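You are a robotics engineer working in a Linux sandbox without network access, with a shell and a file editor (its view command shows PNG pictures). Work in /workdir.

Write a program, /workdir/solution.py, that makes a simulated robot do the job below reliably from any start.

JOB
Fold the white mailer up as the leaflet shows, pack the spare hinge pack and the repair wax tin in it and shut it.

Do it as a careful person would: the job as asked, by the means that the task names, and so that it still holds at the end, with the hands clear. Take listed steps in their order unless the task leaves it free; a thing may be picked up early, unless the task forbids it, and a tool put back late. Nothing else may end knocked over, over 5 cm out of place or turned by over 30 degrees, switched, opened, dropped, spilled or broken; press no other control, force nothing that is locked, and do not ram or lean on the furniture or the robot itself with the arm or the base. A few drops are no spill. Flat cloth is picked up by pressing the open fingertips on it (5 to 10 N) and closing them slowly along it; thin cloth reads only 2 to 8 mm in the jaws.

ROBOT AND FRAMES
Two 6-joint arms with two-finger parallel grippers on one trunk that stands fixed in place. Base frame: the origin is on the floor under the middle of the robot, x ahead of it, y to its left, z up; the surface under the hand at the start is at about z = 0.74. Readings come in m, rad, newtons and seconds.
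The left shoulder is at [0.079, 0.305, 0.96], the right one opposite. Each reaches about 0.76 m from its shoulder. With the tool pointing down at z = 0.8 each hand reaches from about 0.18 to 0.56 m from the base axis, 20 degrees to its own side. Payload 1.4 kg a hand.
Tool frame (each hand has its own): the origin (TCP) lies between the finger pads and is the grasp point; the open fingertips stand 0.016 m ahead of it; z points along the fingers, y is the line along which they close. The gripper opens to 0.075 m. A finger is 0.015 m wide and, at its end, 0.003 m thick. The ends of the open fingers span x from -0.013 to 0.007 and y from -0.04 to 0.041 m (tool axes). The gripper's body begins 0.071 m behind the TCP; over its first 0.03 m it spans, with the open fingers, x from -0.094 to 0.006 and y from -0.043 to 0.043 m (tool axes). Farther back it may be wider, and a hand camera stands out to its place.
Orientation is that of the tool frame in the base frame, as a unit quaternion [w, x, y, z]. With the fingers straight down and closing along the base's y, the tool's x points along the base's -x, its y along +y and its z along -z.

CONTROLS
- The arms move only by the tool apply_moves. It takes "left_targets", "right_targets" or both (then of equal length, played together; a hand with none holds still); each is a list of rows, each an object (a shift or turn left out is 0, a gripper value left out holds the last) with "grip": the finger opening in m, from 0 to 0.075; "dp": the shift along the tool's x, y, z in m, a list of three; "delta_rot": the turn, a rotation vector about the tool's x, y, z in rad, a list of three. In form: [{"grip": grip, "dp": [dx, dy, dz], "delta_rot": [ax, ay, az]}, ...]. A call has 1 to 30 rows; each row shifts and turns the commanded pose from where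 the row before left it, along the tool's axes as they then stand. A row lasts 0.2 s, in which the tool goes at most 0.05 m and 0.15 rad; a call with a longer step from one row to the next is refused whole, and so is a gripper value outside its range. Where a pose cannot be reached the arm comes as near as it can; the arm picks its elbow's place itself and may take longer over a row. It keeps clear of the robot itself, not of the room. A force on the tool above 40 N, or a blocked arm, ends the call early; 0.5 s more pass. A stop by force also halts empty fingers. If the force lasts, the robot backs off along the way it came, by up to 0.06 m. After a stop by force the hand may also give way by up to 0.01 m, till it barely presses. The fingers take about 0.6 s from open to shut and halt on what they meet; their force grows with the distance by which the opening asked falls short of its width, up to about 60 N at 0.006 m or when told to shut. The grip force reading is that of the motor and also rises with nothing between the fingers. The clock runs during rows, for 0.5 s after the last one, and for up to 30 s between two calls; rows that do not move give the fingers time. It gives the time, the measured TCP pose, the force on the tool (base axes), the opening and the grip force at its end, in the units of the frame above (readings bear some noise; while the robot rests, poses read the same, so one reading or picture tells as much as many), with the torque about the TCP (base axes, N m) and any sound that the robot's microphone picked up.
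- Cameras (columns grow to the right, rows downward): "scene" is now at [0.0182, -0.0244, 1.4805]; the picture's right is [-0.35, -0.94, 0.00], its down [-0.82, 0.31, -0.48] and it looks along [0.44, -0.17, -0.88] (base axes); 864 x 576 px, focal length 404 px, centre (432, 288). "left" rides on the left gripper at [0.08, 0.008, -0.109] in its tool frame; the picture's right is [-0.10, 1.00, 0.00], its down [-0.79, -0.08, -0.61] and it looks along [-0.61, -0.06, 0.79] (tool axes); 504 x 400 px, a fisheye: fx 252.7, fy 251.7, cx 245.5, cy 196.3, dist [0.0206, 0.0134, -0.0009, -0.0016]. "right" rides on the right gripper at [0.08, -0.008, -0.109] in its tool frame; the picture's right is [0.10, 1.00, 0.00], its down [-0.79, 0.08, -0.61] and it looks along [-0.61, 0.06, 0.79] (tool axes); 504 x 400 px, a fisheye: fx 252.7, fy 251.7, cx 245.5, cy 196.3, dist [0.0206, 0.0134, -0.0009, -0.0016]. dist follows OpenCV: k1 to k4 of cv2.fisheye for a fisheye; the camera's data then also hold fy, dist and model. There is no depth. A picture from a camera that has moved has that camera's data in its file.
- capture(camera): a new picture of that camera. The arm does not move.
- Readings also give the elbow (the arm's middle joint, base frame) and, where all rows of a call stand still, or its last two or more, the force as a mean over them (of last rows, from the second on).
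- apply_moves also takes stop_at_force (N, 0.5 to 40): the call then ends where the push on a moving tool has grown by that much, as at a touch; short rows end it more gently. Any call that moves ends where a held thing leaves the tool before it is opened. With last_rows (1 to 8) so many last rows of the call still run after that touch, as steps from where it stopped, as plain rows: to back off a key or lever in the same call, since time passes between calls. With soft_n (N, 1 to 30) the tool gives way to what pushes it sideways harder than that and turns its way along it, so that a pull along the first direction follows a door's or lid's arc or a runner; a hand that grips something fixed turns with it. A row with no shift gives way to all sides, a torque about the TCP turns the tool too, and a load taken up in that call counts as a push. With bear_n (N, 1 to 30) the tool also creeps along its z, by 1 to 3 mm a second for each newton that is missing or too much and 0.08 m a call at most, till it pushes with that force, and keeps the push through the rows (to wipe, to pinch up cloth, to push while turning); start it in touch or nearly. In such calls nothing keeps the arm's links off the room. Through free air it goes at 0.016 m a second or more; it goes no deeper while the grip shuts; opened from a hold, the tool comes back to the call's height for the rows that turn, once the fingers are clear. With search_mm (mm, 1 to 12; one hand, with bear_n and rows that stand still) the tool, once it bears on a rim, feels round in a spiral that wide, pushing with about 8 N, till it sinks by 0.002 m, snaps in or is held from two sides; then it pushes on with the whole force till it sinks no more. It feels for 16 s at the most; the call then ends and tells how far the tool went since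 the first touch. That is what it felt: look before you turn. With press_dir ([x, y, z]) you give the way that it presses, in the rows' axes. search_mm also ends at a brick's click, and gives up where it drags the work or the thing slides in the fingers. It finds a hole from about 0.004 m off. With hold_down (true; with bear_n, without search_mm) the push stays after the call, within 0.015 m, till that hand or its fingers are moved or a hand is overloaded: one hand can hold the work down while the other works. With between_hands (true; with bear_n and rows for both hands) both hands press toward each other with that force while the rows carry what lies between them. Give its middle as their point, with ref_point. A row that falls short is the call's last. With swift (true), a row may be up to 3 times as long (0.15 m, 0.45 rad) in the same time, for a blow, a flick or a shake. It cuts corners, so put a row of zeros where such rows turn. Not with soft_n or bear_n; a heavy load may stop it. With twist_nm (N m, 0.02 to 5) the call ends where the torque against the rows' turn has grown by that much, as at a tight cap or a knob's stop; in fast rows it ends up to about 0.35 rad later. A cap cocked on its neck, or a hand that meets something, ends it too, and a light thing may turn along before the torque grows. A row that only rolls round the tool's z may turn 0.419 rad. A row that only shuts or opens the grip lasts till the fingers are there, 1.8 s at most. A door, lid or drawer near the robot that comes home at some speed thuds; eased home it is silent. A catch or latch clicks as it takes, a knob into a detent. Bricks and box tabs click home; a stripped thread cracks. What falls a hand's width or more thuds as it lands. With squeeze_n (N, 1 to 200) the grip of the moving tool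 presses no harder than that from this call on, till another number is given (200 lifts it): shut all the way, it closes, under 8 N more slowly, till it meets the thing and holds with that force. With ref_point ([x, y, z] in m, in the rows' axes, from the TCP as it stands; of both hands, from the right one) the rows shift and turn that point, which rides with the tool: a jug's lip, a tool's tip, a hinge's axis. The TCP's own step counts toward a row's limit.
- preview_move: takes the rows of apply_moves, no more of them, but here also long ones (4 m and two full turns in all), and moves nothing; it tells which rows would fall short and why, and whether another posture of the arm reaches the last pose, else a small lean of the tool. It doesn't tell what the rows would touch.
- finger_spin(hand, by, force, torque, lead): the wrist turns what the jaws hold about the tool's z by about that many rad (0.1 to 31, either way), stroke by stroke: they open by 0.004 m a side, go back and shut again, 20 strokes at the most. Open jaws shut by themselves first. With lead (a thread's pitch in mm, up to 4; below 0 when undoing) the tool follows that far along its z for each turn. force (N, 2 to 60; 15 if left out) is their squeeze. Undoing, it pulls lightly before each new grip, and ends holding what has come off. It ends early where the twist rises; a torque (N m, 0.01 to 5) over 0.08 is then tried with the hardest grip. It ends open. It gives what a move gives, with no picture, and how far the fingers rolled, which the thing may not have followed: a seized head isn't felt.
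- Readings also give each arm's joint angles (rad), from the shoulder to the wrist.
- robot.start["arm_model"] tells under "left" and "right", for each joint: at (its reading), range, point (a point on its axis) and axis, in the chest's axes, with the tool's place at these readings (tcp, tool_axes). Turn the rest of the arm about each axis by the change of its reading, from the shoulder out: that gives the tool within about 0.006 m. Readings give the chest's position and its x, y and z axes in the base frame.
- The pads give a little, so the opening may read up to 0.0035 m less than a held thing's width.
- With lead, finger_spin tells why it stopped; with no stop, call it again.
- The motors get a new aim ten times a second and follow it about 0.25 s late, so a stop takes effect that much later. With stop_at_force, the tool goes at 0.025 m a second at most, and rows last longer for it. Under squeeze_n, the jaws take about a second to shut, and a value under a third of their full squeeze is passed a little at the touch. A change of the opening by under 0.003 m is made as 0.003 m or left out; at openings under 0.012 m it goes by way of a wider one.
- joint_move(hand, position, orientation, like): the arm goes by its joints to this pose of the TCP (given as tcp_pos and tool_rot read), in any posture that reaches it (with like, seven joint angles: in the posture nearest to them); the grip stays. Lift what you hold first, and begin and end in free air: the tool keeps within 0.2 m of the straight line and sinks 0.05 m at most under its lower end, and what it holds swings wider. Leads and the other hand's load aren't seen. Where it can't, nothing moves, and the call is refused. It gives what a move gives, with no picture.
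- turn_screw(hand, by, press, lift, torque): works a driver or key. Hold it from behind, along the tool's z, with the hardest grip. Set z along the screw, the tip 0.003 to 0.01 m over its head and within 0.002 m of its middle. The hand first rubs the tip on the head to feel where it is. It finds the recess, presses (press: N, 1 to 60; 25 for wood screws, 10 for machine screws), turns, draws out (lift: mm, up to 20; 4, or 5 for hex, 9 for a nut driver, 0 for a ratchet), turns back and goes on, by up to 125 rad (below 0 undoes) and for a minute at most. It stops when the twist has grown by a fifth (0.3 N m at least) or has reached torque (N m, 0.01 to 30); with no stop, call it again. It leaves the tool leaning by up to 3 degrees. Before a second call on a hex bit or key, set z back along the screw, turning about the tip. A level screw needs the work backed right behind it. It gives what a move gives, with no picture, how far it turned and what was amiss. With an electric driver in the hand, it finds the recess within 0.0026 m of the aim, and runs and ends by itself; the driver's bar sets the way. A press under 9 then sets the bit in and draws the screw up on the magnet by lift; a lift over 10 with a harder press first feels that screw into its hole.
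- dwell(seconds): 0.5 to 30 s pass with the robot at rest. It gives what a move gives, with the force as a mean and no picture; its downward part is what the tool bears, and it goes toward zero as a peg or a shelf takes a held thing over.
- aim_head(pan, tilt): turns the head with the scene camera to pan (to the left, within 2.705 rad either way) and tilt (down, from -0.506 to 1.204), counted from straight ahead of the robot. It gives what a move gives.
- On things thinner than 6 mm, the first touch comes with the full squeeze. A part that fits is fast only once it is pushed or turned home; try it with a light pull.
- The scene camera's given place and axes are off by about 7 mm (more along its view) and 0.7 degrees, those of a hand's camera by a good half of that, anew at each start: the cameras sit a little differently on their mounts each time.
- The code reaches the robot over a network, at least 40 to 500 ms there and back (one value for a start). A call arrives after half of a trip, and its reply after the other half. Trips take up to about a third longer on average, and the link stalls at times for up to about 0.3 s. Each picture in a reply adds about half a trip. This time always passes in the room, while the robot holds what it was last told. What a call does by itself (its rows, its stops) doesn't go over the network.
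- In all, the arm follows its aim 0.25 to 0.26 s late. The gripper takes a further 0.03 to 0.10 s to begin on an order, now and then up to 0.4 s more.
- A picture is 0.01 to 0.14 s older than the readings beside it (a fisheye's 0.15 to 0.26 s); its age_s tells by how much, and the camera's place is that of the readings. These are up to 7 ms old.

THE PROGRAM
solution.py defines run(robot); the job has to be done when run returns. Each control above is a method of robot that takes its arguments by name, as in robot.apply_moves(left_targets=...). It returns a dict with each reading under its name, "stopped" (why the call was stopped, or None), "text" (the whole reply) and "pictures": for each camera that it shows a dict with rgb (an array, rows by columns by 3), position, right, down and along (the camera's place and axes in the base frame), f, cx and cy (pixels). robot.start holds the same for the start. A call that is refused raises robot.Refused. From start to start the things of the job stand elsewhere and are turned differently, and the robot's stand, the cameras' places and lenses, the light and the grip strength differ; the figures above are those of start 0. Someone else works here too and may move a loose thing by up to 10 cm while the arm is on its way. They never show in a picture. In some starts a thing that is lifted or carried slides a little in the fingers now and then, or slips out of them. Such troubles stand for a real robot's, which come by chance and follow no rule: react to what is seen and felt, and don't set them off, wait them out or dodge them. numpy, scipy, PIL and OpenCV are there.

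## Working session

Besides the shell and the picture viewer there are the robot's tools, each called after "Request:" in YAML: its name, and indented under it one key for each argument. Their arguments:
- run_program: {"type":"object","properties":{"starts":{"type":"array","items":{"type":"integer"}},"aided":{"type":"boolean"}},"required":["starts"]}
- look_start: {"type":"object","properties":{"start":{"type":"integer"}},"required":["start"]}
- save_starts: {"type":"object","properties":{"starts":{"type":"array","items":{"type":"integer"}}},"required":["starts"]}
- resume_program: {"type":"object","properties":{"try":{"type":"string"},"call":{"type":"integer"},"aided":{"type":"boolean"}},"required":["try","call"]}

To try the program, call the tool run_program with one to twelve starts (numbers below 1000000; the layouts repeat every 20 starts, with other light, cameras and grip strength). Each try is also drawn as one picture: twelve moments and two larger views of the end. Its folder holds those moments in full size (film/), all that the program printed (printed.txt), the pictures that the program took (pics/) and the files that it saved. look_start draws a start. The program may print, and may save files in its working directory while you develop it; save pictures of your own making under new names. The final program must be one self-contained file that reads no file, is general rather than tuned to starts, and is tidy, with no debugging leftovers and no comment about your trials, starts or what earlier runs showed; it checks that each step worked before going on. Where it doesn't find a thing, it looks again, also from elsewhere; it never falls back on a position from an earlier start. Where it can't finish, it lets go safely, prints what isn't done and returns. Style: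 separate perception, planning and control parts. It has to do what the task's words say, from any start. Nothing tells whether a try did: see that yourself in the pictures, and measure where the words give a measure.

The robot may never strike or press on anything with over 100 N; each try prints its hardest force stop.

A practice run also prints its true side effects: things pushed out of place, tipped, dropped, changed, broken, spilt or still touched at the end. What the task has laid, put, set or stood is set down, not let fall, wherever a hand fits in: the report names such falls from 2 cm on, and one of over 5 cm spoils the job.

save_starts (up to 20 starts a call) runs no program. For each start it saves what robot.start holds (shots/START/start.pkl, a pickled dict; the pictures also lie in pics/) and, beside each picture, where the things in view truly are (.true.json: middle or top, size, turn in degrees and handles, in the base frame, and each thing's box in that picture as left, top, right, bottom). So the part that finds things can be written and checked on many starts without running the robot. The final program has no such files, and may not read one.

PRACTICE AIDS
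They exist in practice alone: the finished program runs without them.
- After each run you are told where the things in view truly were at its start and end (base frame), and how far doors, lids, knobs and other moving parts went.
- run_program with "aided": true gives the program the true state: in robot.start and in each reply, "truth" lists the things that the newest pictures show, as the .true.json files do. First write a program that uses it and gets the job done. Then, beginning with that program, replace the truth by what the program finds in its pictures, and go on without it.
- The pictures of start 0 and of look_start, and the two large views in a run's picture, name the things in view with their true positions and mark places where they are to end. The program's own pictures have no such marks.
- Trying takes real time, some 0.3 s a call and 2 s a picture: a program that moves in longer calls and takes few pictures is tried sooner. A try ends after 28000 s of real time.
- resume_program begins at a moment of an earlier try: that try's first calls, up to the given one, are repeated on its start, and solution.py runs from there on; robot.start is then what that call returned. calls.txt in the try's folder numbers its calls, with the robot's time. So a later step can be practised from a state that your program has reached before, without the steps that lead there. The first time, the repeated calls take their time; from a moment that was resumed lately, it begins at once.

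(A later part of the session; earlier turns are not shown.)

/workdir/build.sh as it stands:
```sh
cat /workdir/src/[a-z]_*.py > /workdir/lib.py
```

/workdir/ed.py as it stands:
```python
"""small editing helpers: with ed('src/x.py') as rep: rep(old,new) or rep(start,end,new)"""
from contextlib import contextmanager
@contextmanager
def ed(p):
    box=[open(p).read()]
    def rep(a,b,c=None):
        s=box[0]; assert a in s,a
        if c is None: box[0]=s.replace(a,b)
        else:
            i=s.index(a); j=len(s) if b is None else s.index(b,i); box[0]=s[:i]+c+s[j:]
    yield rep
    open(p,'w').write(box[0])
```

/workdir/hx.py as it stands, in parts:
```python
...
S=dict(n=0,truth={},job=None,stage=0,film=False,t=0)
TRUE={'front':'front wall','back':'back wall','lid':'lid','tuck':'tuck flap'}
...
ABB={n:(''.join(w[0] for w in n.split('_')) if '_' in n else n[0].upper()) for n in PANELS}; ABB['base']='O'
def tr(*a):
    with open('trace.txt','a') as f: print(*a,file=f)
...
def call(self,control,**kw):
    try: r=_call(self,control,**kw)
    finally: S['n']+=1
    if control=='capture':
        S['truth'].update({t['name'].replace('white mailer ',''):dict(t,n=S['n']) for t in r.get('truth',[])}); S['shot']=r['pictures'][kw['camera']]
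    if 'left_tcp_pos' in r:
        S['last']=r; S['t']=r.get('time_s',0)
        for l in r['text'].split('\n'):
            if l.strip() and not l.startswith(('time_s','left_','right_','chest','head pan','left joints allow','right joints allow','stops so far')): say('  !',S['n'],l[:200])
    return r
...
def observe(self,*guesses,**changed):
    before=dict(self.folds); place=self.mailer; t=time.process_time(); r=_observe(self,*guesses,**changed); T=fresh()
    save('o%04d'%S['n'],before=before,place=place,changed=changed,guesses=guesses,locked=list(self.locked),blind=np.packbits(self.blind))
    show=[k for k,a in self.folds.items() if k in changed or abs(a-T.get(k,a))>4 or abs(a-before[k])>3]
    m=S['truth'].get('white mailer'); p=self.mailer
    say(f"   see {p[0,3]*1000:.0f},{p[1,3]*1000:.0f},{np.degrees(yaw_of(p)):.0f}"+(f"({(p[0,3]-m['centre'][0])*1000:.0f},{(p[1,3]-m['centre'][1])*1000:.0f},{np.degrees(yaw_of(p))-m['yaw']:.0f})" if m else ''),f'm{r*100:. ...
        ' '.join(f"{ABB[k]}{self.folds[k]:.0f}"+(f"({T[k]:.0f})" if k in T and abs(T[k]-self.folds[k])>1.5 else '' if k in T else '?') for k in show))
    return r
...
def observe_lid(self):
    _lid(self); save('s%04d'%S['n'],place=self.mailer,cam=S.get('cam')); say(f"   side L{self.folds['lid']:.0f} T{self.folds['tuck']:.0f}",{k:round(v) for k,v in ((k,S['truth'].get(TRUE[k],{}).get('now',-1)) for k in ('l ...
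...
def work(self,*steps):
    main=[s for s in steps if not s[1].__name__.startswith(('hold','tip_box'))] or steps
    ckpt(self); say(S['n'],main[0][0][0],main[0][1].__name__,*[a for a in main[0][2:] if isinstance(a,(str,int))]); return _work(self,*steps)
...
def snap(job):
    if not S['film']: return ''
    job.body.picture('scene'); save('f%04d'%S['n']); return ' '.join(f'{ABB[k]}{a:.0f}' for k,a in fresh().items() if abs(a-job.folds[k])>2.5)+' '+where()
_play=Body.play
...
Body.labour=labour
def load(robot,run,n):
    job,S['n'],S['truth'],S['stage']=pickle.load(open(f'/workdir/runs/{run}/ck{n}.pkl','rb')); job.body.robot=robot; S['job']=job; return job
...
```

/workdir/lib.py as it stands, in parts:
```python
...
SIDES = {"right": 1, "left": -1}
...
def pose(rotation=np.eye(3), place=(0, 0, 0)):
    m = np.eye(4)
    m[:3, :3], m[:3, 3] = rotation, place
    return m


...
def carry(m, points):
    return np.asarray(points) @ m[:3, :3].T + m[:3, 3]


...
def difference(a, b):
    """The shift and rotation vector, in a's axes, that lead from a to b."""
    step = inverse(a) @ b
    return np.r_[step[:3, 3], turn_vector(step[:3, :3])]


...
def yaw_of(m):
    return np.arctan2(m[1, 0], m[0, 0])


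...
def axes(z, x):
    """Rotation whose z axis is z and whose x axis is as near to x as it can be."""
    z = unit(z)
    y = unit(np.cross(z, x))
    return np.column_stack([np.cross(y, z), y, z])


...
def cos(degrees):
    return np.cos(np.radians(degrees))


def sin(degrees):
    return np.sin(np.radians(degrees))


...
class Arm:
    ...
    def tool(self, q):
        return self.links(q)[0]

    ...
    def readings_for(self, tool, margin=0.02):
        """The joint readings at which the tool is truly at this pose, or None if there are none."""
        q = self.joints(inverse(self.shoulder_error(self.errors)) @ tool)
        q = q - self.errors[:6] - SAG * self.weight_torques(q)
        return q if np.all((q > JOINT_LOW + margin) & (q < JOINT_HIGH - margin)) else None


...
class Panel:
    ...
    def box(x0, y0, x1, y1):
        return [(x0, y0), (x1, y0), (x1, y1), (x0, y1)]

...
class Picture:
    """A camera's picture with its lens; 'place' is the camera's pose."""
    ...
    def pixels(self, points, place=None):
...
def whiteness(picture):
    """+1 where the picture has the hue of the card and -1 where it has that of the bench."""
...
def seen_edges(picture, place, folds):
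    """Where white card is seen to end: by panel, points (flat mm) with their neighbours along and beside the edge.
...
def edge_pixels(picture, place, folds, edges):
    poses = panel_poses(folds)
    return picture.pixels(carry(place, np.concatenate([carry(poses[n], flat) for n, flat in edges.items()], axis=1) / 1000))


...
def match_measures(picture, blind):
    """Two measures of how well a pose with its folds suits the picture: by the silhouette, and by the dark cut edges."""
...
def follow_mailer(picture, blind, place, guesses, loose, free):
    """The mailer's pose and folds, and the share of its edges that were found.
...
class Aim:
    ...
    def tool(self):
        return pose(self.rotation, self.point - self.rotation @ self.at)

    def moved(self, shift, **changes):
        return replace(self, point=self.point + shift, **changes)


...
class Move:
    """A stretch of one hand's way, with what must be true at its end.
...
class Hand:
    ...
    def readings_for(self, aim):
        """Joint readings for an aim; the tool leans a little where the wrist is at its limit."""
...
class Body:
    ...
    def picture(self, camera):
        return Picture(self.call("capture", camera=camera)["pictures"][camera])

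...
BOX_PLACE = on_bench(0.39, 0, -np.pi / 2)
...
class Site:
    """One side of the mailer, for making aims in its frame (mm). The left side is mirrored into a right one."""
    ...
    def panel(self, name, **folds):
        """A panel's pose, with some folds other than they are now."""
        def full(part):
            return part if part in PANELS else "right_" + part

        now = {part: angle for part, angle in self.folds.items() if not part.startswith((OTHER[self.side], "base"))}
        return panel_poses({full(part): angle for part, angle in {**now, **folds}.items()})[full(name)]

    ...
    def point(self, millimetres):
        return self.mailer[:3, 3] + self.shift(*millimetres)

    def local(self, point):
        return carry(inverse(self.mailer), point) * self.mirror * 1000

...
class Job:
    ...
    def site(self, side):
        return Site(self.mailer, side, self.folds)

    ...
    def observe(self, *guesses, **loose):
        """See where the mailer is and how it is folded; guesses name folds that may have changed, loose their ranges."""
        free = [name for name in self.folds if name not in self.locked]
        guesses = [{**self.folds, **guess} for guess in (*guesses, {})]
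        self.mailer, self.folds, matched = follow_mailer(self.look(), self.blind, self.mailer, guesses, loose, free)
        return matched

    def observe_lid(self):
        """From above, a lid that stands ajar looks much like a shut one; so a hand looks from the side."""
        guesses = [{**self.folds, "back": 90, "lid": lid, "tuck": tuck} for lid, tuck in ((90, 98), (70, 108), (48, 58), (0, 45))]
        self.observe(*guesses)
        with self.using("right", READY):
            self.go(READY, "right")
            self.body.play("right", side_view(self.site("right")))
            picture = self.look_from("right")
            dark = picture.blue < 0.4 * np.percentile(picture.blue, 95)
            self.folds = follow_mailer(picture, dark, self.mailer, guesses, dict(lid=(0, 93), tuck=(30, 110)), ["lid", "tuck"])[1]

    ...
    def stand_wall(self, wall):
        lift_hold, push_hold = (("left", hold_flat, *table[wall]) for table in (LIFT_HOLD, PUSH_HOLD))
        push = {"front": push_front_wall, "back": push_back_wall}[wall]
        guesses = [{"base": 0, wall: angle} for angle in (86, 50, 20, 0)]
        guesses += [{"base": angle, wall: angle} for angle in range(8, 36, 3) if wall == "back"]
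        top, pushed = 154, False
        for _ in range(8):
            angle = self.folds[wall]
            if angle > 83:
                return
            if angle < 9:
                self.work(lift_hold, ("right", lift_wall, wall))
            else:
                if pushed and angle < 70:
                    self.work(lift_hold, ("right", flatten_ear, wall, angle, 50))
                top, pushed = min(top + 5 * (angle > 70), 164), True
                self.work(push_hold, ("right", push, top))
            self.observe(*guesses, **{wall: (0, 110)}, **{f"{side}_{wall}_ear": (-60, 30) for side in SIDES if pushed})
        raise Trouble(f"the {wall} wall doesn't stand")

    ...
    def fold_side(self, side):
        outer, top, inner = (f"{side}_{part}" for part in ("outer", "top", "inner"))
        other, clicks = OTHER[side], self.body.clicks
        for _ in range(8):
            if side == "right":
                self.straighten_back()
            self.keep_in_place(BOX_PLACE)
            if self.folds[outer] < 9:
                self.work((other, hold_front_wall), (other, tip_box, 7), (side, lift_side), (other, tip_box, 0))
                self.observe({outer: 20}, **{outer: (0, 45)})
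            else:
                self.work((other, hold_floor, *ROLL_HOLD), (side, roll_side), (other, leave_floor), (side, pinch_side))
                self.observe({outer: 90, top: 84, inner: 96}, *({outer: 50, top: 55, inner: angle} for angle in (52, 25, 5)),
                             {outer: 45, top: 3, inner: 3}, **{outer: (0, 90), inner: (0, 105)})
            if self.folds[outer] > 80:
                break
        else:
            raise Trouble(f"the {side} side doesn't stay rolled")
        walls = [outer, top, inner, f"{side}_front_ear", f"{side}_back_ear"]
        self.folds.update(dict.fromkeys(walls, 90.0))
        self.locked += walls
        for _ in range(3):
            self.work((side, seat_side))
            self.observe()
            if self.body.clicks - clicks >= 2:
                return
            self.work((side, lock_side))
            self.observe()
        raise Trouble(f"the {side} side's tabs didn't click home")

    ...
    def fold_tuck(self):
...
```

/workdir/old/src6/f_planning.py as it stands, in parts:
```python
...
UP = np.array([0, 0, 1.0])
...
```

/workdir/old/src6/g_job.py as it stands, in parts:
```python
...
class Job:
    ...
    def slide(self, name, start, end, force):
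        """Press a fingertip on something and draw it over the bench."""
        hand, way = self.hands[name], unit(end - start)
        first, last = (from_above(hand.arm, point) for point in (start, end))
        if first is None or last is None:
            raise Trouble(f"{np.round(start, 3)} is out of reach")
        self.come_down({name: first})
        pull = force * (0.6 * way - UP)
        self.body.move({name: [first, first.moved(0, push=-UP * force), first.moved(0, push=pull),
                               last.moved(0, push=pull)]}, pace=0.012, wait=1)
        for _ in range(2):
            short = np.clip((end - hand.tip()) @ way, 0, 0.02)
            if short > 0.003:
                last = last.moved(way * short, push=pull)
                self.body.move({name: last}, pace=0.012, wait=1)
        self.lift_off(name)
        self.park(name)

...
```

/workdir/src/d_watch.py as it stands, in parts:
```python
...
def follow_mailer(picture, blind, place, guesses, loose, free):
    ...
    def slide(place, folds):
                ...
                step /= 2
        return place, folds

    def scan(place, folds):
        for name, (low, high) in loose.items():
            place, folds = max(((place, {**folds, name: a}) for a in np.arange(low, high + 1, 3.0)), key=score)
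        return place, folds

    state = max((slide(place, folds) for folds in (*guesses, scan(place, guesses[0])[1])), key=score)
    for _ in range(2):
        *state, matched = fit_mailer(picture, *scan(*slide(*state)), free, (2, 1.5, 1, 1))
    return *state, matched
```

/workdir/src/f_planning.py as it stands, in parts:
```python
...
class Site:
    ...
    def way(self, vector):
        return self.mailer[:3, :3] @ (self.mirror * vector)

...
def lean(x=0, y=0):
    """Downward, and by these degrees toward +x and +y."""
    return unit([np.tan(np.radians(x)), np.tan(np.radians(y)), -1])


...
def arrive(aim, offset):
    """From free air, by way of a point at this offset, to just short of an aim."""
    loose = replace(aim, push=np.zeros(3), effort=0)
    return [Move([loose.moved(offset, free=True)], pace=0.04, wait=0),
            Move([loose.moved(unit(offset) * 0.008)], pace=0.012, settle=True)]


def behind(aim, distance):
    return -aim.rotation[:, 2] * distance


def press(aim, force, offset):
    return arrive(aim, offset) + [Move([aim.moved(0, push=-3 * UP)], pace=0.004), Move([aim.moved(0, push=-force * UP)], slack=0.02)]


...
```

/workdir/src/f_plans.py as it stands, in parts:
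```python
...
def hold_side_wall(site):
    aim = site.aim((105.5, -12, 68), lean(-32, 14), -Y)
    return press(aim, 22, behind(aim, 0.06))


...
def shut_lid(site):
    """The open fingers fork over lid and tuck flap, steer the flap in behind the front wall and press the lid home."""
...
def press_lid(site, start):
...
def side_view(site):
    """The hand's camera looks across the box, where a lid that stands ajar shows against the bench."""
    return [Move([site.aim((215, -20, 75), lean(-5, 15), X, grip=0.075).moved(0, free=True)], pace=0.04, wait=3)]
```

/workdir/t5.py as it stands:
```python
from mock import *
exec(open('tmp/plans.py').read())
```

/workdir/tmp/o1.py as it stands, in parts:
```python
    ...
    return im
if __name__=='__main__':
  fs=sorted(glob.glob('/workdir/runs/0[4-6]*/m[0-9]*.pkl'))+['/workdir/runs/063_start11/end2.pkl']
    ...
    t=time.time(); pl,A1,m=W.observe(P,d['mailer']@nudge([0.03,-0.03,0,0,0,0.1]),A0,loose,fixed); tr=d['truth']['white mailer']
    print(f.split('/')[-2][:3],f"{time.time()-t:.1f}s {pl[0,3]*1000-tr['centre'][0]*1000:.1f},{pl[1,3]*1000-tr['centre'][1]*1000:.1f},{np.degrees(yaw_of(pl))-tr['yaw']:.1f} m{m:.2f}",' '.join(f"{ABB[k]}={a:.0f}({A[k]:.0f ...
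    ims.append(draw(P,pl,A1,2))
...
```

View /workdir/tmp/m.png

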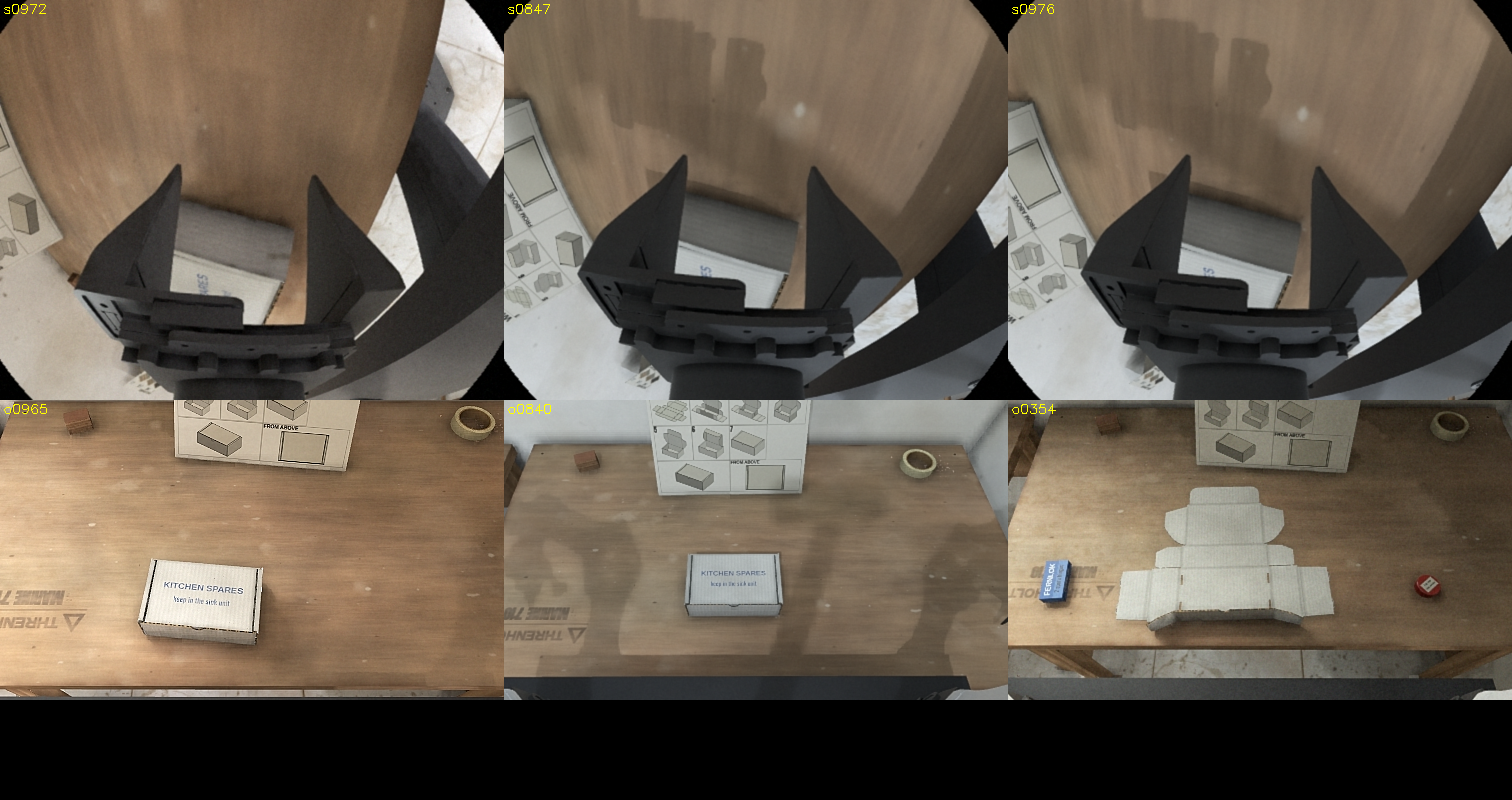

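```bash
cd /workdir && cat > po.py <<'EOF'
"""re-run observe on saved pictures: po.py 'glob'..."""
import sys,pickle,glob,time
from hx import *
def draw(P,place,folds,s=2,box=(280,130,590,370)):
    im=cv2.resize(P.rgb[box[1]:box[3],box[0]:box[2],::-1].copy(),None,fx=s,fy=s,interpolation=cv2.INTER_CUBIC)
    e,dark=seen_edges(P,place,folds)
    for p,d in zip(edge_pixels(P,place,folds,e)[0],dark): cv2.circle(im,tuple(np.round((p-box[:2]+.5)*s-.5).astype(int)),1,(0,0,255) if d else (255,0,0),-1)
    return im
def get(f):
    d=pickle.load(open(f,'rb')); P=Picture(d); P.place=d['head']
    B=np.unpackbits(d['blind']).reshape(P.blue.shape)
    T={k:d['truth'][v]['now'] for k,v in TRUE.items() if v in d['truth'] and d['truth'][v]['n']>=d['n']}
    return d,P,B,T
def redo(f,quiet=False):
    d,P,B,T=get(f); ch=d['changed']; t=time.time()
    pl,A,m=follow_mailer(P,B,d['place'],[{**d['before'],**g} for g in (*d['guesses'],{})],ch,[n for n in d['before'] if n not in d['locked']])
    c=d['truth'].get('white mailer')
    if not quiet: print(f[5:8],f.split('start')[1][:-4],f"{time.time()-t:.1f}s",c and f"{pl[0,3]*1000-c['centre'][0]*1000:.0f},{pl[1,3]*1000-c['centre'][1]*1000:.0f},{np.degrees(yaw_of(pl))-c['yaw']:.0f}",f"m{m*100:.0f}",' '.join(f"{ABB[k]}{a:.0f}"+(f"({T[k]:.0f})" if k in T else '?') for k,a in A.items() if k in ch or k=='base' and a or abs(a-T.get(k,a))>4))
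    return d,P,B,pl,A
if __name__=='__main__':
    ims=[]
    for f in sorted(sum((glob.glob(g) for g in sys.argv[1:]),[])):
        d,P,B,pl,A=redo(f)
        w=np.repeat((whiteness(P)*(1-B)*127+128).astype(np.uint8)[...,None],3,2)
        ims.append(np.vstack([draw(P,pl,A),cv2.resize(w[130:370,280:590],None,fx=2,fy=2)]))
    cv2.imwrite('tmp/m.png',np.hstack(ims[:3]))
EOF
python po.py runs/070_start15/o0354.pkl runs/070_start7/o0245.pkl; sed -n '/^929 r/,/^972 l/p' runs/070_start0/trace.txt; sed -n 30,200p runs/070_start15/trace.txt | awk '/m2|m4|[a-z] [a-z]/' | head -70
```

```text
070 15/o0354 2.7s -2,-4,-0 m65 F67? rfe1(-15) lfe-0(-23)
070 7/o0245 2.6s -8,6,-0 m72 F88? rfe-33(-33) lfe-35(-34)
929 r shut_lid
      931 m0 l[140,-31,117] m[4,-6,-1] P[0,0,0] F[0,0,2] w0.0 
      932 m1 l[111,-14,75] m[1,0,1] P[0,0,0] F[1,1,2] w0.0 
      933 m2 l[111,-16,67] m[6,-4,-1] P[0,0,-3] F[3,-1,7] w0.0 
      934 m3 l[113,-21,62] m[7,-9,-6] P[0,0,-22] F[4,2,25] w0.0 
      936 m0 r[-9,54,231] m[1,0,-7] P[0,0,0] F[2,-4,-2] w71.8 
        938 r[-9,19,221] m[0,-2,-1] P[-1,0,-1] F[4,-5,-2] w71.8 
        940 r[-11,-18,203] m[-1,-1,0] P[-1,-1,-1] F[-3,5,2] w71.8 
        941 r[-11,-46,177] m[-1,2,1] P[-1,-1,-2] F[-3,5,2] w44.6 
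        942 r[-10,-65,152] m[0,-2,2] P[-1,0,-3] F[-1,3,3] w53.8 
        944 r[-10,-71,129] m[0,-2,-1] P[-1,2,-3] F[-2,0,2] w57.0 
        945 r[-9,-69,114] m[1,-2,0] P[-1,3,-3] F[-3,1,3] w57.0 
        947 r[-10,-64,103] m[0,-2,-1] P[-1,4,-3] F[0,-5,-1] w54.2 
        948 r[-9,-52,97] m[1,3,1] P[-1,4,-3] F[-3,-1,3] w48.6 
        949 r[-9,-54,86] m[1,2,-2] P[-1,3,-2] F[1,-4,4] w51.8 
        950 r[-10,-55,80] m[0,3,0] P[-1,3,-1] F[1,-2,3] w54.6 
        951 r[-11,-58,73] m[-1,1,2] P[-2,2,-2] F[0,-3,6] w57.9 
      952 m2 r[-9,-24,106] m[1,2,0] P[0,0,-3] F[0,2,-2] w72.3 
      953 m3 r[-9,-30,87] m[1,2,-3] P[0,0,-4] F[1,-1,1] w72.3 
      954 m4 r[-8,-33,68] m[2,1,-1] P[0,0,-5] F[3,-2,4] w72.3 
      955 m5 r[-7,-34,65] m[3,0,0] P[0,0,-12] F[0,0,18] w72.3 
      956 m6 r[-8,-32,68] m[2,2,2] P[0,0,0] F[0,-2,9] w72.2 
   see 358,55,-96(-30,59,-3) m66 L54? T57?
      967 m0 r[216,-21,75] m[1,-1,0] P[0,0,0] F[1,0,2] w75.0 
   side L-1 T30 {'lid': 91, 'tuck': 0}
972 l hold_front_wall
      113 m2 l[0,55,4] m[0,0,1] P[0,0,-3] F[-3,-1,8] w0.0 
      115 m4 l[36,178,3] m[4,23,0] P[3,8,-14] F[1,-10,12] w0.0 
      124 m2 l[222,46,1] m[2,-3,1] P[0,-2,-2] F[0,6,2] w0.0 
      134 m2 l[0,54,4] m[0,-1,1] P[0,0,-3] F[0,-1,8] w0.0 
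      136 m4 l[10,89,3] m[5,17,0] P[2,8,-14] F[0,-9,14] w0.0 
      146 m2 l[1,54,4] m[1,-1,1] P[0,0,-3] F[-1,5,9] w0.0 
      148 m4 l[-8,13,3] m[-5,-28,0] P[-2,-8,-14] F[0,4,9] w0.0 
      157 m2 l[0,54,4] m[0,-1,1] P[0,0,-3] F[0,0,9] w0.0 
      159 m4 l[4,83,3] m[3,16,0] P[1,8,-14] F[1,-11,17] w0.0 
      167 m2 l[1,52,4] m[1,-3,1] P[0,0,-3] F[0,1,9] w0.0 
      169 m4 l[0,17,3] m[2,-23,0] P[-1,-8,-14] F[-1,4,9] w0.0 
      177 m2 l[0,54,4] m[0,-1,1] P[0,0,-3] F[-2,0,8] w0.0 
      179 m4 l[-8,82,3] m[-5,17,0] P[-2,8,-14] F[3,-8,13] w0.0 
      188 m2 l[2,53,4] m[2,-2,1] P[0,0,-3] F[0,-1,8] w0.0 
      190 m4 l[16,21,2] m[10,-16,-1] P[3,-8,-14] F[-3,7,12] w0.0 
      199 m2 l[2,55,3] m[2,0,0] P[0,0,-3] F[-3,1,9] w0.0 
      201 m4 l[-15,79,3] m[-7,14,0] P[-5,7,-14] F[6,-10,16] w0.0 
      211 m2 l[2,53,4] m[2,-2,1] P[0,0,-3] F[1,-4,8] w0.0 
      213 m4 l[25,21,3] m[17,-21,0] P[5,-7,-14] F[-3,4,11] w0.0 
      223 m2 l[2,54,4] m[2,-1,0] P[0,0,-3] F[-2,2,8] w0.0 
      225 m4 l[-24,90,3] m[-12,19,0] P[-5,7,-14] F[6,-10,14] w0.0 
      235 m2 l[0,53,4] m[0,-2,1] P[0,0,-3] F[-3,3,10] w0.0 
      237 m4 l[22,22,2] m[15,-21,-1] P[5,-7,-14] F[-4,6,7] w0.0 
      247 m2 l[2,53,4] m[2,-2,1] P[0,0,-3] F[0,0,9] w0.0 
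      249 m4 l[-19,81,3] m[-8,12,0] P[-5,7,-14] F[7,-9,14] w0.0 
293 r lift_wall front
      299 m2 l[42,24,5] m[1,-1,2] P[0,0,-3] F[1,0,7] w0.0 
      305 m2 r[175,-92,0] m[1,0,0] P[0,0,-2] F[-1,2,8] w69.9 
      307 m4 r[164,-90,1] m[-4,2,0] P[-5,0,0] F[6,-3,2] w70.4 
323 r push_front_wall
      327 m2 l[93,14,6] m[1,-2,3] P[0,0,-3] F[1,1,6] w0.0 
      332 m2 r[-24,-141,7] m[0,-2,1] P[0,0,0] F[-1,-1,2] w70.0 
      334 m4 r[-26,-66,59] m[-1,2,3] P[0,5,0] F[4,-7,1] w70.4 
354 r flatten_ear front 50
      359 m2 l[41,23,5] m[1,-2,2] P[0,0,-3] F[1,0,8] w0.0 
371 r push_front_wall
      376 m2 l[94,15,6] m[2,-1,3] P[0,0,-3] F[0,1,7] w0.0 
      381 m2 r[-24,-111,45] m[0,-1,1] P[0,0,0] F[0,-1,3] w70.0 
      383 m4 r[-31,-46,65] m[-6,22,9] P[0,5,0] F[4,-5,0] w70.0 
406 r flatten_ear front 50
      413 m2 l[42,24,5] m[2,-1,2] P[0,0,-3] F[0,-1,6] w0.0 
425 r push_front_wall
      430 m2 l[91,15,5] m[-1,-1,2] P[0,0,-3] F[2,-2,7] w0.0 
      435 m2 r[-24,-110,44] m[1,-1,0] P[0,0,0] F[-1,0,2] w70.0 
      437 m4 r[-32,-45,65] m[-7,23,9] P[0,5,0] F[4,-4,1] w70.0 
446 r flatten_ear front 50
      451 m2 l[41,25,5] m[1,0,2] P[0,0,-3] F[-2,0,5] w0.0 
463 r push_front_wall
      469 m2 l[94,16,5] m[2,0,2] P[0,0,-3] F[1,0,8] w0.0 
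      474 m2 r[-24,-110,45] m[1,-1,1] P[0,0,0] F[0,0,2] w70.0 
      476 m4 r[-31,-45,65] m[-6,23,9] P[0,5,0] F[4,-4,0] w70.0 
485 r flatten_ear front 50
      492 m2 l[42,22,5] m[2,-3,2] P[0,0,-3] F[1,1,8] w0.0 
504 r push_front_wall
```

View /workdir/tmp/m.png

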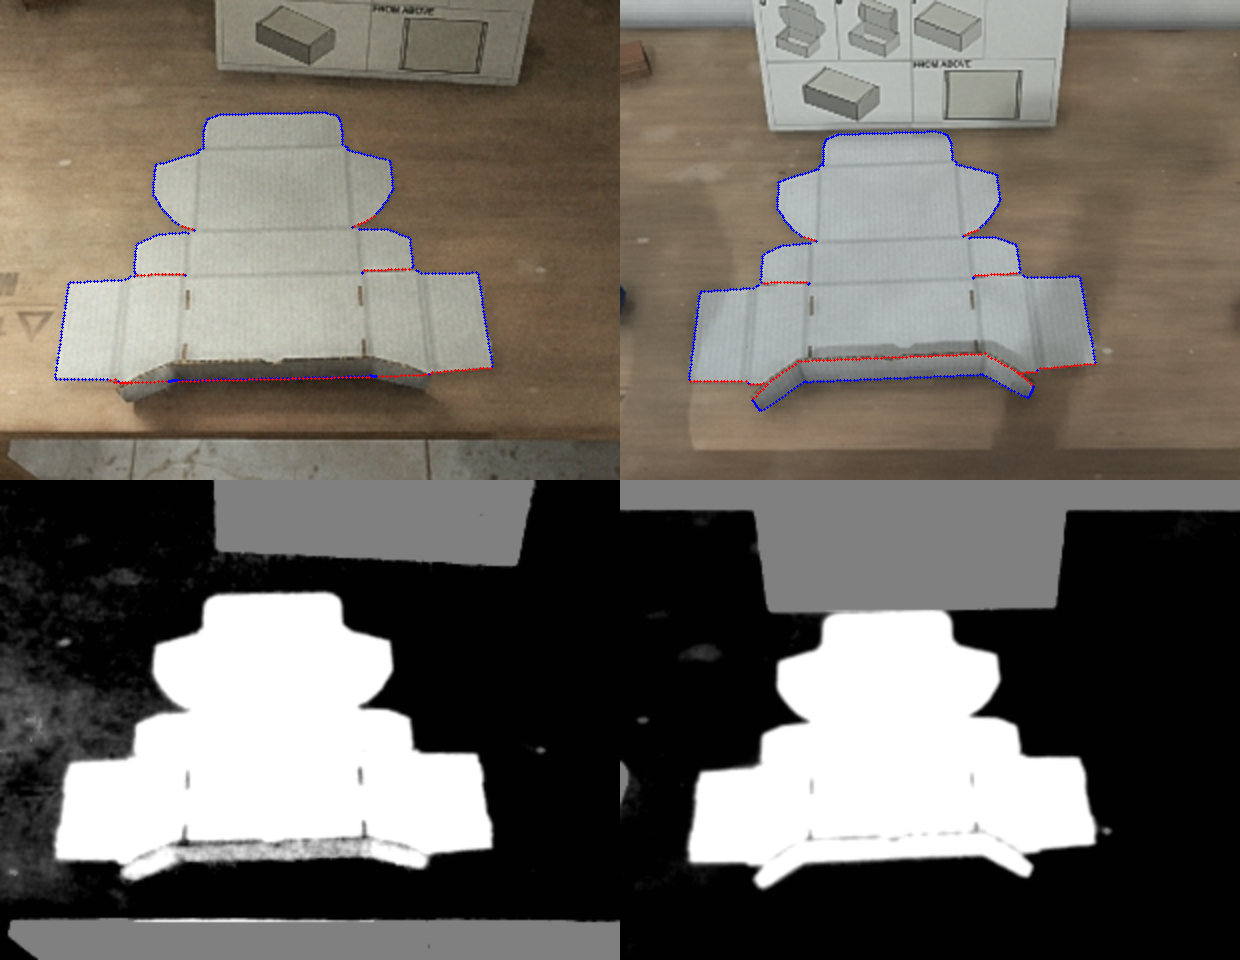

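```bash
cd /workdir && cat > tmp/a.py <<'EOF'
import sys; sys.path.insert(0,'/workdir')
from po import *
d,P,B,pl,A=redo('runs/070_start15/o0354.pkl')
c,l=match_measures(P,B)
for F,r,le in ((67,1,0),(88,-15,-23),(88,0,0),(88,12,0),(85,-20,-20),(86,-25,-25),(70,-15,-23),(66,-20,-20)):
    f={**A,'front':F,'right_front_ear':r,'left_front_ear':le}; print(F,r,le,round(c(pl,f)),round(l(pl,f)),round(c(pl,f)+l(pl,f)))
EOF
python tmp/a.py; for s in 0 7; do grep -B1 -E "P\[0,0,-(18|20|22|25)\]" runs/070_start$s/trace.txt | grep -v '^--' | paste - - | awk '{print $1,$3,$4,"|",$10,$11,$12,$13}'; done
```

```text
070 15/o0354 2.6s -2,-4,-0 m65 F67? rfe1(-15) lfe-0(-23)
67 1 0 18418 -44 18374
88 -15 -23 18604 -100 18504
88 0 0 18451 -160 18290
88 12 0 18451 -160 18291
85 -20 -20 18586 -77 18509
86 -25 -25 18559 -91 18468
70 -15 -23 18496 -155 18341
66 -20 -20 18372 -40 18332
166 l[41,22,4] m[1,-3,1] | l[43,19,-1] m[3,-6,-4] P[0,0,-20] F[0,2,22]
195 l[91,16,4] m[-1,0,1] | l[94,13,-2] m[2,-3,-4] P[0,0,-25] F[-1,2,26]
242 l[37,3,6] m[2,-2,3] | l[40,-2,1] m[5,-7,-2] P[0,0,-18] F[1,1,23]
272 l[197,18,3] m[1,-1,0] | l[199,15,-2] m[4,-4,-5] P[0,0,-25] F[1,2,26]
573 l[45,0,6] m[0,0,4] | l[45,-3,3] m[0,-3,0] P[0,0,-18] F[2,-6,25]
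587 r[102,0,17] m[-3,5,0] | r[103,-4,14] m[-2,1,-1] P[0,0,-18] F[3,-3,20]
606 r[103,-10,74] m[-1,-2,4] | r[104,-13,71] m[0,-5,1] P[0,0,-20] F[-3,-2,25]
619 r[105,-7,14] m[-1,-2,-3] | r[106,-12,9] m[1,-7,-6] P[0,0,-18] F[0,-3,18]
632 r[103,-11,72] m[-1,-3,2] | r[104,-14,68] m[0,-6,-2] P[0,0,-20] F[-2,-2,24]
758 r[44,0,6] m[-1,0,3] | r[46,-2,4] m[1,-2,1] P[0,0,-18] F[2,-7,24]
771 l[102,-2,20] m[-4,3,3] | l[103,-8,14] m[-3,-3,-1] P[0,0,-18] F[-1,-3,18]
788 l[105,-11,72] m[1,-3,2] | l[105,-15,67] m[1,-7,-3] P[0,0,-20] F[-2,0,24]
846 r[3,-20,6] m[3,-5,3] | r[7,-24,-1] m[7,-9,-4] P[0,0,-20] F[5,-4,26]
868 l[3,-17,6] m[3,-2,3] | l[4,-22,1] m[3,-7,-1] P[0,0,-20] F[0,-5,25]
890 l[111,-15,67] m[6,-3,-1] | l[154,-67,9] m[48,-54,-59] P[0,0,-22] F[1,0,1]
900 l[114,-20,60] m[8,-8,-8] | l[154,-64,8] m[49,-52,-59] P[0,0,-22] F[1,-1,1]
911 l[108,-16,69] m[3,-4,1] | l[110,-18,65] m[4,-6,-3] P[0,0,-22] F[2,-2,24]
933 l[111,-16,67] m[6,-4,-1] | l[113,-21,62] m[7,-9,-6] P[0,0,-22] F[4,2,25]
184 l[43,22,3] m[3,-2,0] | l[45,20,-2] m[4,-5,-5] P[0,0,-20] F[-2,0,23]
212 l[93,13,4] m[1,-3,1] | l[96,11,-3] m[4,-5,-5] P[0,0,-25] F[0,-1,26]
262 l[36,0,5] m[1,-4,2] | l[40,-5,0] m[4,-10,-3] P[0,0,-18] F[1,1,23]
292 l[195,19,3] m[0,-1,0] | l[197,16,-3] m[2,-4,-6] P[0,0,-25] F[-1,2,25]
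523 l[47,-2,6] m[2,-2,3] | l[48,-7,1] m[3,-7,-2] P[0,0,-18] F[1,-5,23]
537 r[99,1,17] m[-6,6,0] | r[101,-3,14] m[-5,2,-1] P[0,0,-18] F[2,-4,20]
! heard: click, | P[0,0,-20] F[0,-1,24] w29.3 
636 r[45,-2,7] m[0,-2,4] | r[47,-4,4] m[2,-4,1] P[0,0,-18] F[4,-5,24]
650 l[102,-1,18] m[-4,4,1] | l[103,-10,9] m[-2,-5,-6] P[0,0,-18] F[-2,1,19]
667 l[104,-12,72] m[0,-3,2] | l[105,-17,65] m[0,-8,-4] P[0,0,-20] F[-2,-1,22]
718 r[1,-17,6] m[1,-2,3] | r[5,-20,2] m[5,-5,-2] P[0,0,-20] F[5,-5,26]
741 r[3,-17,6] m[3,-2,3] | r[7,-20,0] m[7,-5,-3] P[0,0,-20] F[5,-5,27]
765 l[2,-17,5] m[2,-2,2] | l[2,-23,-1] m[2,-8,-4] P[0,0,-20] F[0,-4,23]
786 l[110,-15,66] m[5,-3,-2] | l[113,-21,59] m[7,-9,-9] P[0,0,-22] F[1,0,24]
808 l[111,-14,66] m[5,-2,-2] | l[113,-18,61] m[7,-5,-7] P[0,0,-22] F[2,-1,22]
851 l[110,-15,67] m[5,-3,-1] | l[112,-18,62] m[7,-6,-6] P[0,0,-22] F[4,-1,22]
895 l[108,-15,68] m[3,-2,0] | l[110,-18,62] m[5,-6,-6] P[0,0,-22] F[4,-1,24]
937 l[111,-15,67] m[5,-3,-1] | l[113,-18,62] m[7,-6,-6] P[0,0,-22] F[3,-2,23]
```

```bash
cd /workdir && cat > tmp/e.py <<'EOF'
import sys; sys.path.insert(0,'/workdir')
from ed import ed
with ed('src/d_watch.py') as rep:
    rep('''    state = max((slide(place, folds) for folds in (*guesses, scan(place, guesses[0])[1])), key=score)
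''','''    likely = sorted((slide(place, folds) for folds in guesses), key=score)[-3:]
    state = max((scan(*state) for state in (*likely, slide(*scan(place, guesses[0])))), key=score)
''')
with ed('src/g_job.py') as rep:
    rep('''            self.observe(*guesses, **{wall: (0, 110)}, **{f"{side}_{wall}_ear": (-60, 30) for side in SIDES if pushed})''',
        '''            self.observe(*guesses, **{f"{side}_{wall}_ear": (-60, 30) for side in SIDES if pushed}, **{wall: (0, 110)})''')
    rep('''        pull = force * (0.6 * way - UP)''','''        pull = force * (0.35 * way - UP)''')
    rep('''            for _ in range(2):
                short = np.clip''','''            for _ in range(6):
                short = np.clip''')
    rep('''            if self.folds[outer] < 9:
''','''            if self.folds[outer] + self.folds[top] + self.folds[inner] < 14:
''')
    rep('''                self.observe({outer: 20}, **{outer: (0, 45)})''','''                self.observe({outer: 8, top: 15, inner: 4}, **{outer: (0, 45)})''')
    rep('''            dark = picture.blue < 0.4 * np.percentile(picture.blue, 95)
''','''            dark = picture.rgb.max(axis=2) < 0.4 * np.percentile(picture.rgb, 95)
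''')
with ed('src/f_plans.py') as rep:
    rep('''    aim = site.aim((105.5, -12, 68), lean(-32, 14), -Y)
    return press(aim, 22, behind(aim, 0.06))
''','''    """The top edge of a side between the barely open fingertips, clear of the lid's way."""
    aim = site.aim((100, -12, 68), lean(-34, 10), -Y, grip=0.009, finger=-X)
    return press(aim, 16, behind(aim, 0.06))
''')
    rep('''    return [Move([site.aim((215, -20, 75), lean(-5, 15), X, grip=0.075).moved(0, free=True)], pace=0.04, wait=3)]''',
        '''    return [Move([site.aim((190, 0, 170), lean(-50, 15), X, grip=0.075).moved(0, free=True)], pace=0.04, wait=3)]''')
with ed('src/f_planning.py') as rep:
    rep('''    return arrive(aim, offset) + [Move([aim.moved(0, push=-3 * UP)], pace=0.004), Move([aim.moved(0, push=-force * UP)], slack=0.02)]''',
        '''    """Bear down at an aim: lightly first, for a finger that finds nothing there would fly on."""
    steps = ((3, 0.004, 0.009), (min(force, 8), 0.01, 0.013), (force, 0.01, 0.02))
    return arrive(aim, offset) + [Move([aim.moved(0, push=-push * UP)], pace, slack=slack) for push, pace, slack in steps]''')
EOF
python tmp/e.py && sh build.sh && cat tmp/plans.py | head -60; cat t6.py; grep -h -E "P\[0,0,-3\]" runs/070_start*/trace.txt runs/068_start*/trace.txt | sed -E 's/.* m\[([^]]*)\].*/\1/' | awk -F, '{print int(sqrt($1*$1+$2*$2+$3*$3)+.5)}' | sort -n | uniq -c
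```

```text
A=FRONT_PLACE; B=BACK_PLACE; L,R_='left','right'
trial('lift front',[(L,hold_flat,*LIFT_HOLD['front']),(R_,lift_wall,'front')],'rfe F',A,after=dict(front=20))
trial('push front',[(L,hold_flat,*PUSH_HOLD['front']),(R_,push_front_wall,155)],'F',A,front=20,after=dict(front=88))
W_=dict(front=88,right_front_ear=-22,left_front_ear=-25)
trial('shift1',[(L,hold_front_wall,B)],'F',A,**W_)
trial('lift back',[(L,hold_flat,*LIFT_HOLD['back']),(R_,lift_wall,'back')],'rbe B',B,after=dict(back=23),**W_)
trial('push back',[(L,hold_flat,*PUSH_HOLD['back']),(R_,push_back_wall,155)],'L B rw',B,back=23,after=dict(back=84),**W_)
W_['back']=82
trial('shift2',[(L,hold_front_wall,BOX_PLACE)],'F',B,**W_)
trial('back ear',[(L,hold_front_wall),(R_,push_back_ear,170)],'rbe F',after=dict(right_back_ear=93,back=72),**W_)
W_['right_back_ear']=93; W_['back']=72
trial('front ear',[(L,hold_front_wall),(R_,push_front_ear,170)],'rfe F',after=dict(right_front_ear=93),**W_)
W_.update({f'{s}_{w}_ear':93 for s in SIDES for w in('front','back')})
H=(L,hold_floor,*ROLL_HOLD); ROLL=[H,(R_,roll_side),(L,leave_floor),(R_,pinch_side)]
trial('straighten',[(R_,straighten_back_wall)],'rbe',after=dict(back=85),**W_)
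W_['back']=85
trial('lift side',[(L,hold_front_wall),(L,tip_box,7),(R_,lift_side),(L,tip_box,0)],'ri F',after=dict(right_outer=13),**W_)
trial('roll side',ROLL,'ri ro rt rfe rbe',right_outer=13,after=sides('right'),**W_)
trial('reroll',ROLL,'ri ro rt rfe rbe',right_outer=50,right_top=56,right_inner=50,after=sides('right'),**W_)
trial('reroll2',ROLL,'ri ro rt rfe rbe',right_outer=46,right_top=45,right_inner=5,after=sides('right'),**W_)
W_.update(sides('right','left'),back=88)
trial('seat',[(R_,seat_side)],'rt',**W_)
trial('lock',[(R_,lock_side)],'rt ri ro',**W_)
for th,yaw in ((PACK,0),(PACK,1),(PACK,-1.2),(TIN,0)):
  trial('pack',[(th.hand,lambda s:put_in(s,grasp(J[0].hands[th.hand].arm,on_bench(.41,-.43*SIDES[th.hand],yaw),th),th))],'',**W_)
trial('aside',[(R_,put_aside)],'',**W_)
trial('wing',[(R_,hold_floor,*WING_HOLD),(L,push_wing,170)],'lw',after=dict(left_wing=93),**W_)
W_.update(left_wing=93,right_wing=93)
trial('tuck',[(L,hold_side_wall),(R_,bend_tuck,85)],'T',after=dict(tuck=45),**W_)
trial('shut',[(L,hold_side_wall),(R_,shut_lid)],'T L lw rw',tuck=45,after=dict(lid=91,tuck=98),**W_)
trial('reshut',[(L,hold_side_wall),(R_,shut_lid)],'T L lw rw',tuck=58,lid=48,after=dict(lid=91,tuck=98),**W_)
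trial('view',[(R_,side_view)],'',tuck=98,lid=90,**W_)
from mc import *
exec(open('tmp/plans.py').read())
      9 1
     14 2
     17 3
     16 4
     11 5
      5 6
      3 7
      1 8
      1 14
      3 16
      1 20
      2 21
```

```bash
cd /workdir && sed -i 's/steps = ((3, 0.004, 0.009), (min(force, 8), 0.01, 0.013), (force, 0.01, 0.02))/steps = ((3, 0.004, 0.011), (min(force, 8), 0.01, 0.014), (force, 0.01, 0.02))/' src/f_planning.py && sh build.sh && python t5.py tuck shut view 2>&1 | tail -30; python t6.py tuck shut view 2>&1 | tail
```

```text
tuck
shut
    m0 | rq=5(q4)
    back_off | r:L=-4(f4@0/7)
view
tuck         rlean=12(m0)
shut         rlean=13(m0)
view          rout:q6
```

```bash
cd /workdir && cat > tmp/reg.py <<'EOF'
"""regression of the tracker on saved observations: prints only the bad ones"""
import sys; sys.path.insert(0,'/workdir')
from po import *
from multiprocessing import Pool
def one(f):
    d=pickle.load(open(f,'rb'))
    if 'guesses' not in d: return None
    ch=d['changed']
    d,P,B,T=get(f)
    ch=dict(sorted(ch.items(),key=lambda kv: kv[0] in('front','back') and len(ch)==3))
    t=time.process_time()
    pl,A,m=follow_mailer(P,B,d['place'],[{**d['before'],**g} for g in (*d['guesses'],{})],ch,[n for n in d['before'] if n not in d['locked']])
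    diff={ABB[k]:(round(d['folds'][k]),round(a),round(T[k]) if k in T else None) for k,a in A.items() if abs(a-d['folds'][k])>4}
    dp=np.abs(difference(d['mailer'],pl)).max()
    return f,time.process_time()-t,diff,dp,m
if __name__=='__main__':
    fs=sorted(sum((glob.glob(g) for g in sys.argv[1:]),[]))
    with Pool(2) as p: R=[r for r in p.map(one,fs) if r]
    for f,t,diff,dp,m in R:
        if diff or dp>0.005: print(f,diff,round(dp,3),round(m,2))
    print(len(R),np.mean([r[1] for r in R]),max(r[1] for r in R))
EOF
OMP_NUM_THREADS=1 OPENBLAS_NUM_THREADS=1 timeout 560 python tmp/reg.py 'runs/070_start*/o*.pkl'
```

```text
runs/070_start0/o0783.pkl {'lt': (85, 55, 78), 'li': (16, 48, None)} 0.0 0.75
runs/070_start15/o0354.pkl {'F': (67, 84, None), 'rfe': (1, -15, -15), 'lfe': (0, -24, -23)} 0.001 0.64
runs/070_start15/o0406.pkl {'F': (67, 87, None), 'rfe': (0, -21, -20), 'lfe': (2, -26, -26)} 0.001 0.64
runs/070_start15/o0446.pkl {'F': (67, 87, None), 'rfe': (-1, -21, -21), 'lfe': (2, -27, -25)} 0.001 0.64
runs/070_start15/o0485.pkl {'F': (67, 87, None), 'rfe': (1, -21, -21), 'lfe': (2, -27, -25)} 0.001 0.63
runs/070_start15/o0524.pkl {'F': (67, 87, None), 'rfe': (1, -21, -21), 'lfe': (2, -27, -25)} 0.001 0.63
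runs/070_start15/o0562.pkl {'F': (67, 87, None), 'rfe': (1, -21, -21), 'lfe': (2, -27, -25)} 0.001 0.63
runs/070_start15/o0603.pkl {'F': (67, 87, None), 'rfe': (1, -21, -21), 'lfe': (2, -27, -25)} 0.001 0.63
85 2.015188262047059 6.381529428999999
```

```bash
cd /workdir && cat > tmp/a.py <<'EOF'
import sys; sys.path.insert(0,'/workdir')
from hx import *
import itertools
d=pickle.load(open('runs/070_start7/s0847.pkl','rb')); P=Picture(d)
job=pickle.load(open('runs/070_start7/ck847.pkl','rb'))[0]; hand=job.hands['right']; arm=hand.arm
mount=pose(axes(np.array([-0.61,0.06,0.79]),np.array([0.10,1.0,0])),[0.08,-0.008,-0.109])
site=Site(BOX_PLACE,'right')
box=np.array([site.point((x,y,z)) for x in(-110,110) for y in(-68,68) for z in(0,68)]+[site.point((x,-50,115)) for x in (-98,98)])
out=[]
for x,y,z,lx,ly,cam in itertools.product((170,200,230),(-90,-60,-30,0,40),(130,160,190),(-35,-45,-55,-65),(-40,-25,-10,5,20),(0,-20,-40,-60,-90)):
    aim=site.aim((x,y,z),lean(lx,ly),(cos(cam),sin(cam),0) ,grip=.075)
    q=arm.readings_for(aim.tool,0.15)
    if q is None: continue
    C=aim.tool@mount; px=P.pixels(box,C); c=site.local(C[:3,3])
    if px[:,1].max()<160 and px[:,1].min()>12 and abs(px[:,0]-245).max()<130:
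        out.append((round(np.degrees(np.arctan2(c[2]-68,c[0]+110))),x,y,z,lx,ly,cam,np.round(c),np.round(px.min(0)),np.round(px.max(0)),np.round(q,2)))
out.sort(key=lambda o:o[0])
for o in out[:25]: print(*o)
print(len(out))
EOF
python tmp/a.py
```

```text
5 170 -30 130 -65 -10 0 [318. -26. 107.] [120.  17.] [282. 147.] [-0.07  0.49  1.92  1.06  0.45 -1.7 ]
5 170 0 130 -65 -10 0 [318.   4. 107.] [151.  18.] [316. 145.] [-0.06  0.58  1.76  1.1   0.45 -1.69]
5 170 40 130 -65 -10 0 [318.  44. 107.] [196.  21.] [358. 143.] [-0.06  0.71  1.54  1.19  0.44 -1.68]
5 200 -90 130 -65 20 -20 [ 340. -140.  110.] [116.  39.] [274. 152.] [-0.23  0.18  2.36  0.73  0.43 -1.27]
5 200 -60 130 -65 20 -20 [ 340. -110.  110.] [133.  27.] [291. 144.] [-0.2   0.26  2.25  0.71  0.42 -1.22]
5 200 -30 130 -65 -10 0 [348. -26. 107.] [132.  31.] [276. 147.] [-0.16  0.54  1.85  1.23  0.48 -1.89]
5 200 -30 130 -65 20 -20 [340. -80. 110.] [153.  16.] [307. 136.] [-0.18  0.34  2.13  0.7   0.42 -1.17]
5 200 0 130 -65 -10 0 [348.   4. 107.] [160.  31.] [307. 144.] [-0.15  0.63  1.7   1.27  0.48 -1.86]
5 200 40 130 -65 -10 0 [348.  44. 107.] [201.  33.] [345. 142.] [-0.13  0.76  1.46  1.35  0.47 -1.84]
5 230 -90 130 -65 20 -20 [ 370. -140.  110.] [132.  47.] [277. 149.] [-0.34  0.27  2.26  0.97  0.45 -1.53]
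5 230 -60 130 -65 20 -20 [ 370. -110.  110.] [149.  36.] [293. 142.] [-0.31  0.34  2.15  0.94  0.44 -1.46]
5 230 -30 130 -65 20 -20 [370. -80. 110.] [168.  27.] [308. 135.] [-0.28  0.41  2.03  0.93  0.44 -1.39]
5 230 0 130 -65 20 -20 [370. -50. 110.] [189.  18.] [326. 128.] [-0.25  0.49  1.91  0.93  0.43 -1.34]
6 200 -30 130 -65 5 -20 [341. -79. 118.] [136.  21.] [296. 149.] [-0.17  0.5   1.92  1.    0.45 -1.21]
6 230 -60 130 -65 5 -20 [ 371. -109.  118.] [135.  46.] [282. 157.] [-0.29  0.48  1.97  1.17  0.49 -1.44]
6 230 -30 130 -65 5 -20 [371. -79. 118.] [152.  31.] [297. 146.] [-0.26  0.56  1.84  1.18  0.48 -1.39]
6 230 0 130 -65 5 -20 [371. -49. 118.] [170.  17.] [311. 133.] [-0.24  0.64  1.69  1.21  0.47 -1.35]
7 200 0 130 -65 -10 -20 [344. -44. 126.] [142.  14.] [301. 152.] [-0.15  0.73  1.57  1.3   0.48 -1.23]
8 200 -30 130 -65 20 -40 [ 324. -115.  133.] [152.  17.] [324. 158.] [-0.2   0.44  2.06  0.72  0.42 -0.68]
8 230 -30 130 -65 20 -40 [ 354. -115.  133.] [169.  22.] [327. 150.] [-0.29  0.5   1.96  0.94  0.44 -0.88]
8 230 0 130 -55 5 -20 [375. -40. 138.] [188.  46.] [318. 157.] [-0.18  0.49  1.8   1.03  0.61 -1.29]
8 230 40 130 -55 5 -20 [375.   0. 138.] [217.  35.] [353. 151.] [-0.17  0.62  1.59  1.09  0.61 -1.26]
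9 170 0 130 -55 5 -20 [315. -40. 138.] [160.  17.] [318. 155.] [-0.01  0.41  1.91  0.75  0.6  -1.  ]
9 200 0 130 -55 5 -20 [345. -40. 138.] [175.  33.] [318. 156.] [-0.1   0.45  1.86  0.89  0.6  -1.15]
9 200 40 130 -55 5 -20 [345.   0. 138.] [207.  21.] [357. 149.] [-0.09  0.58  1.65  0.96  0.6  -1.13]
198
```

```bash
cd /workdir && cat > tmp/e.py <<'EOF'
import sys; sys.path.insert(0,'/workdir')
from ed import ed
with ed('src/f_plans.py') as rep:
    rep('''site.aim((190, 0, 170), lean(-50, 15), X, grip=0.075)''','''site.aim((190, 20, 160), lean(-48, 5), (1, -0.35, 0), grip=0.075)''')
with ed('hx.py') as rep:
    rep('''def load(robot''','''_back=Job.back_off
def back_off(self,name):
    _back(self,name)
    if S['film']: tr('      back',S['n'],state(self,name),snap(self))
Job.back_off=back_off
def load(robot''')
EOF
python tmp/e.py; sh build.sh; python t6.py view; cat > solution.py <<'EOF'
import sys; sys.path.insert(0,'/workdir')
from hx import *
@guard
def run(robot):
    job=load(robot,'070_start0',886); S['film']=True
    job.fold_tuck()
    job.observe_lid()
    job.folds.update(lid=0,tuck=45); job.observe()
    def part(site):
        m=shut_lid(site); return m[:2]
    job.work(("left", hold_side_wall), ("right", part)); job.observe_lid()
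    for a in (78,84):
        def pl(site):
            m=press_lid(site,68)
            p=carry(site.panel("lid", back=90, lid=a), (-10, 232, -1))
            return m[:3]+[Move([replace(m[2].aims[0],point=site.point(p))],pace=0.005)]
        job.work(("right", pl)); job.observe_lid()
    job.work(("right", press_lid,80)); job.observe_lid()
EOF
```

```text
view         
```

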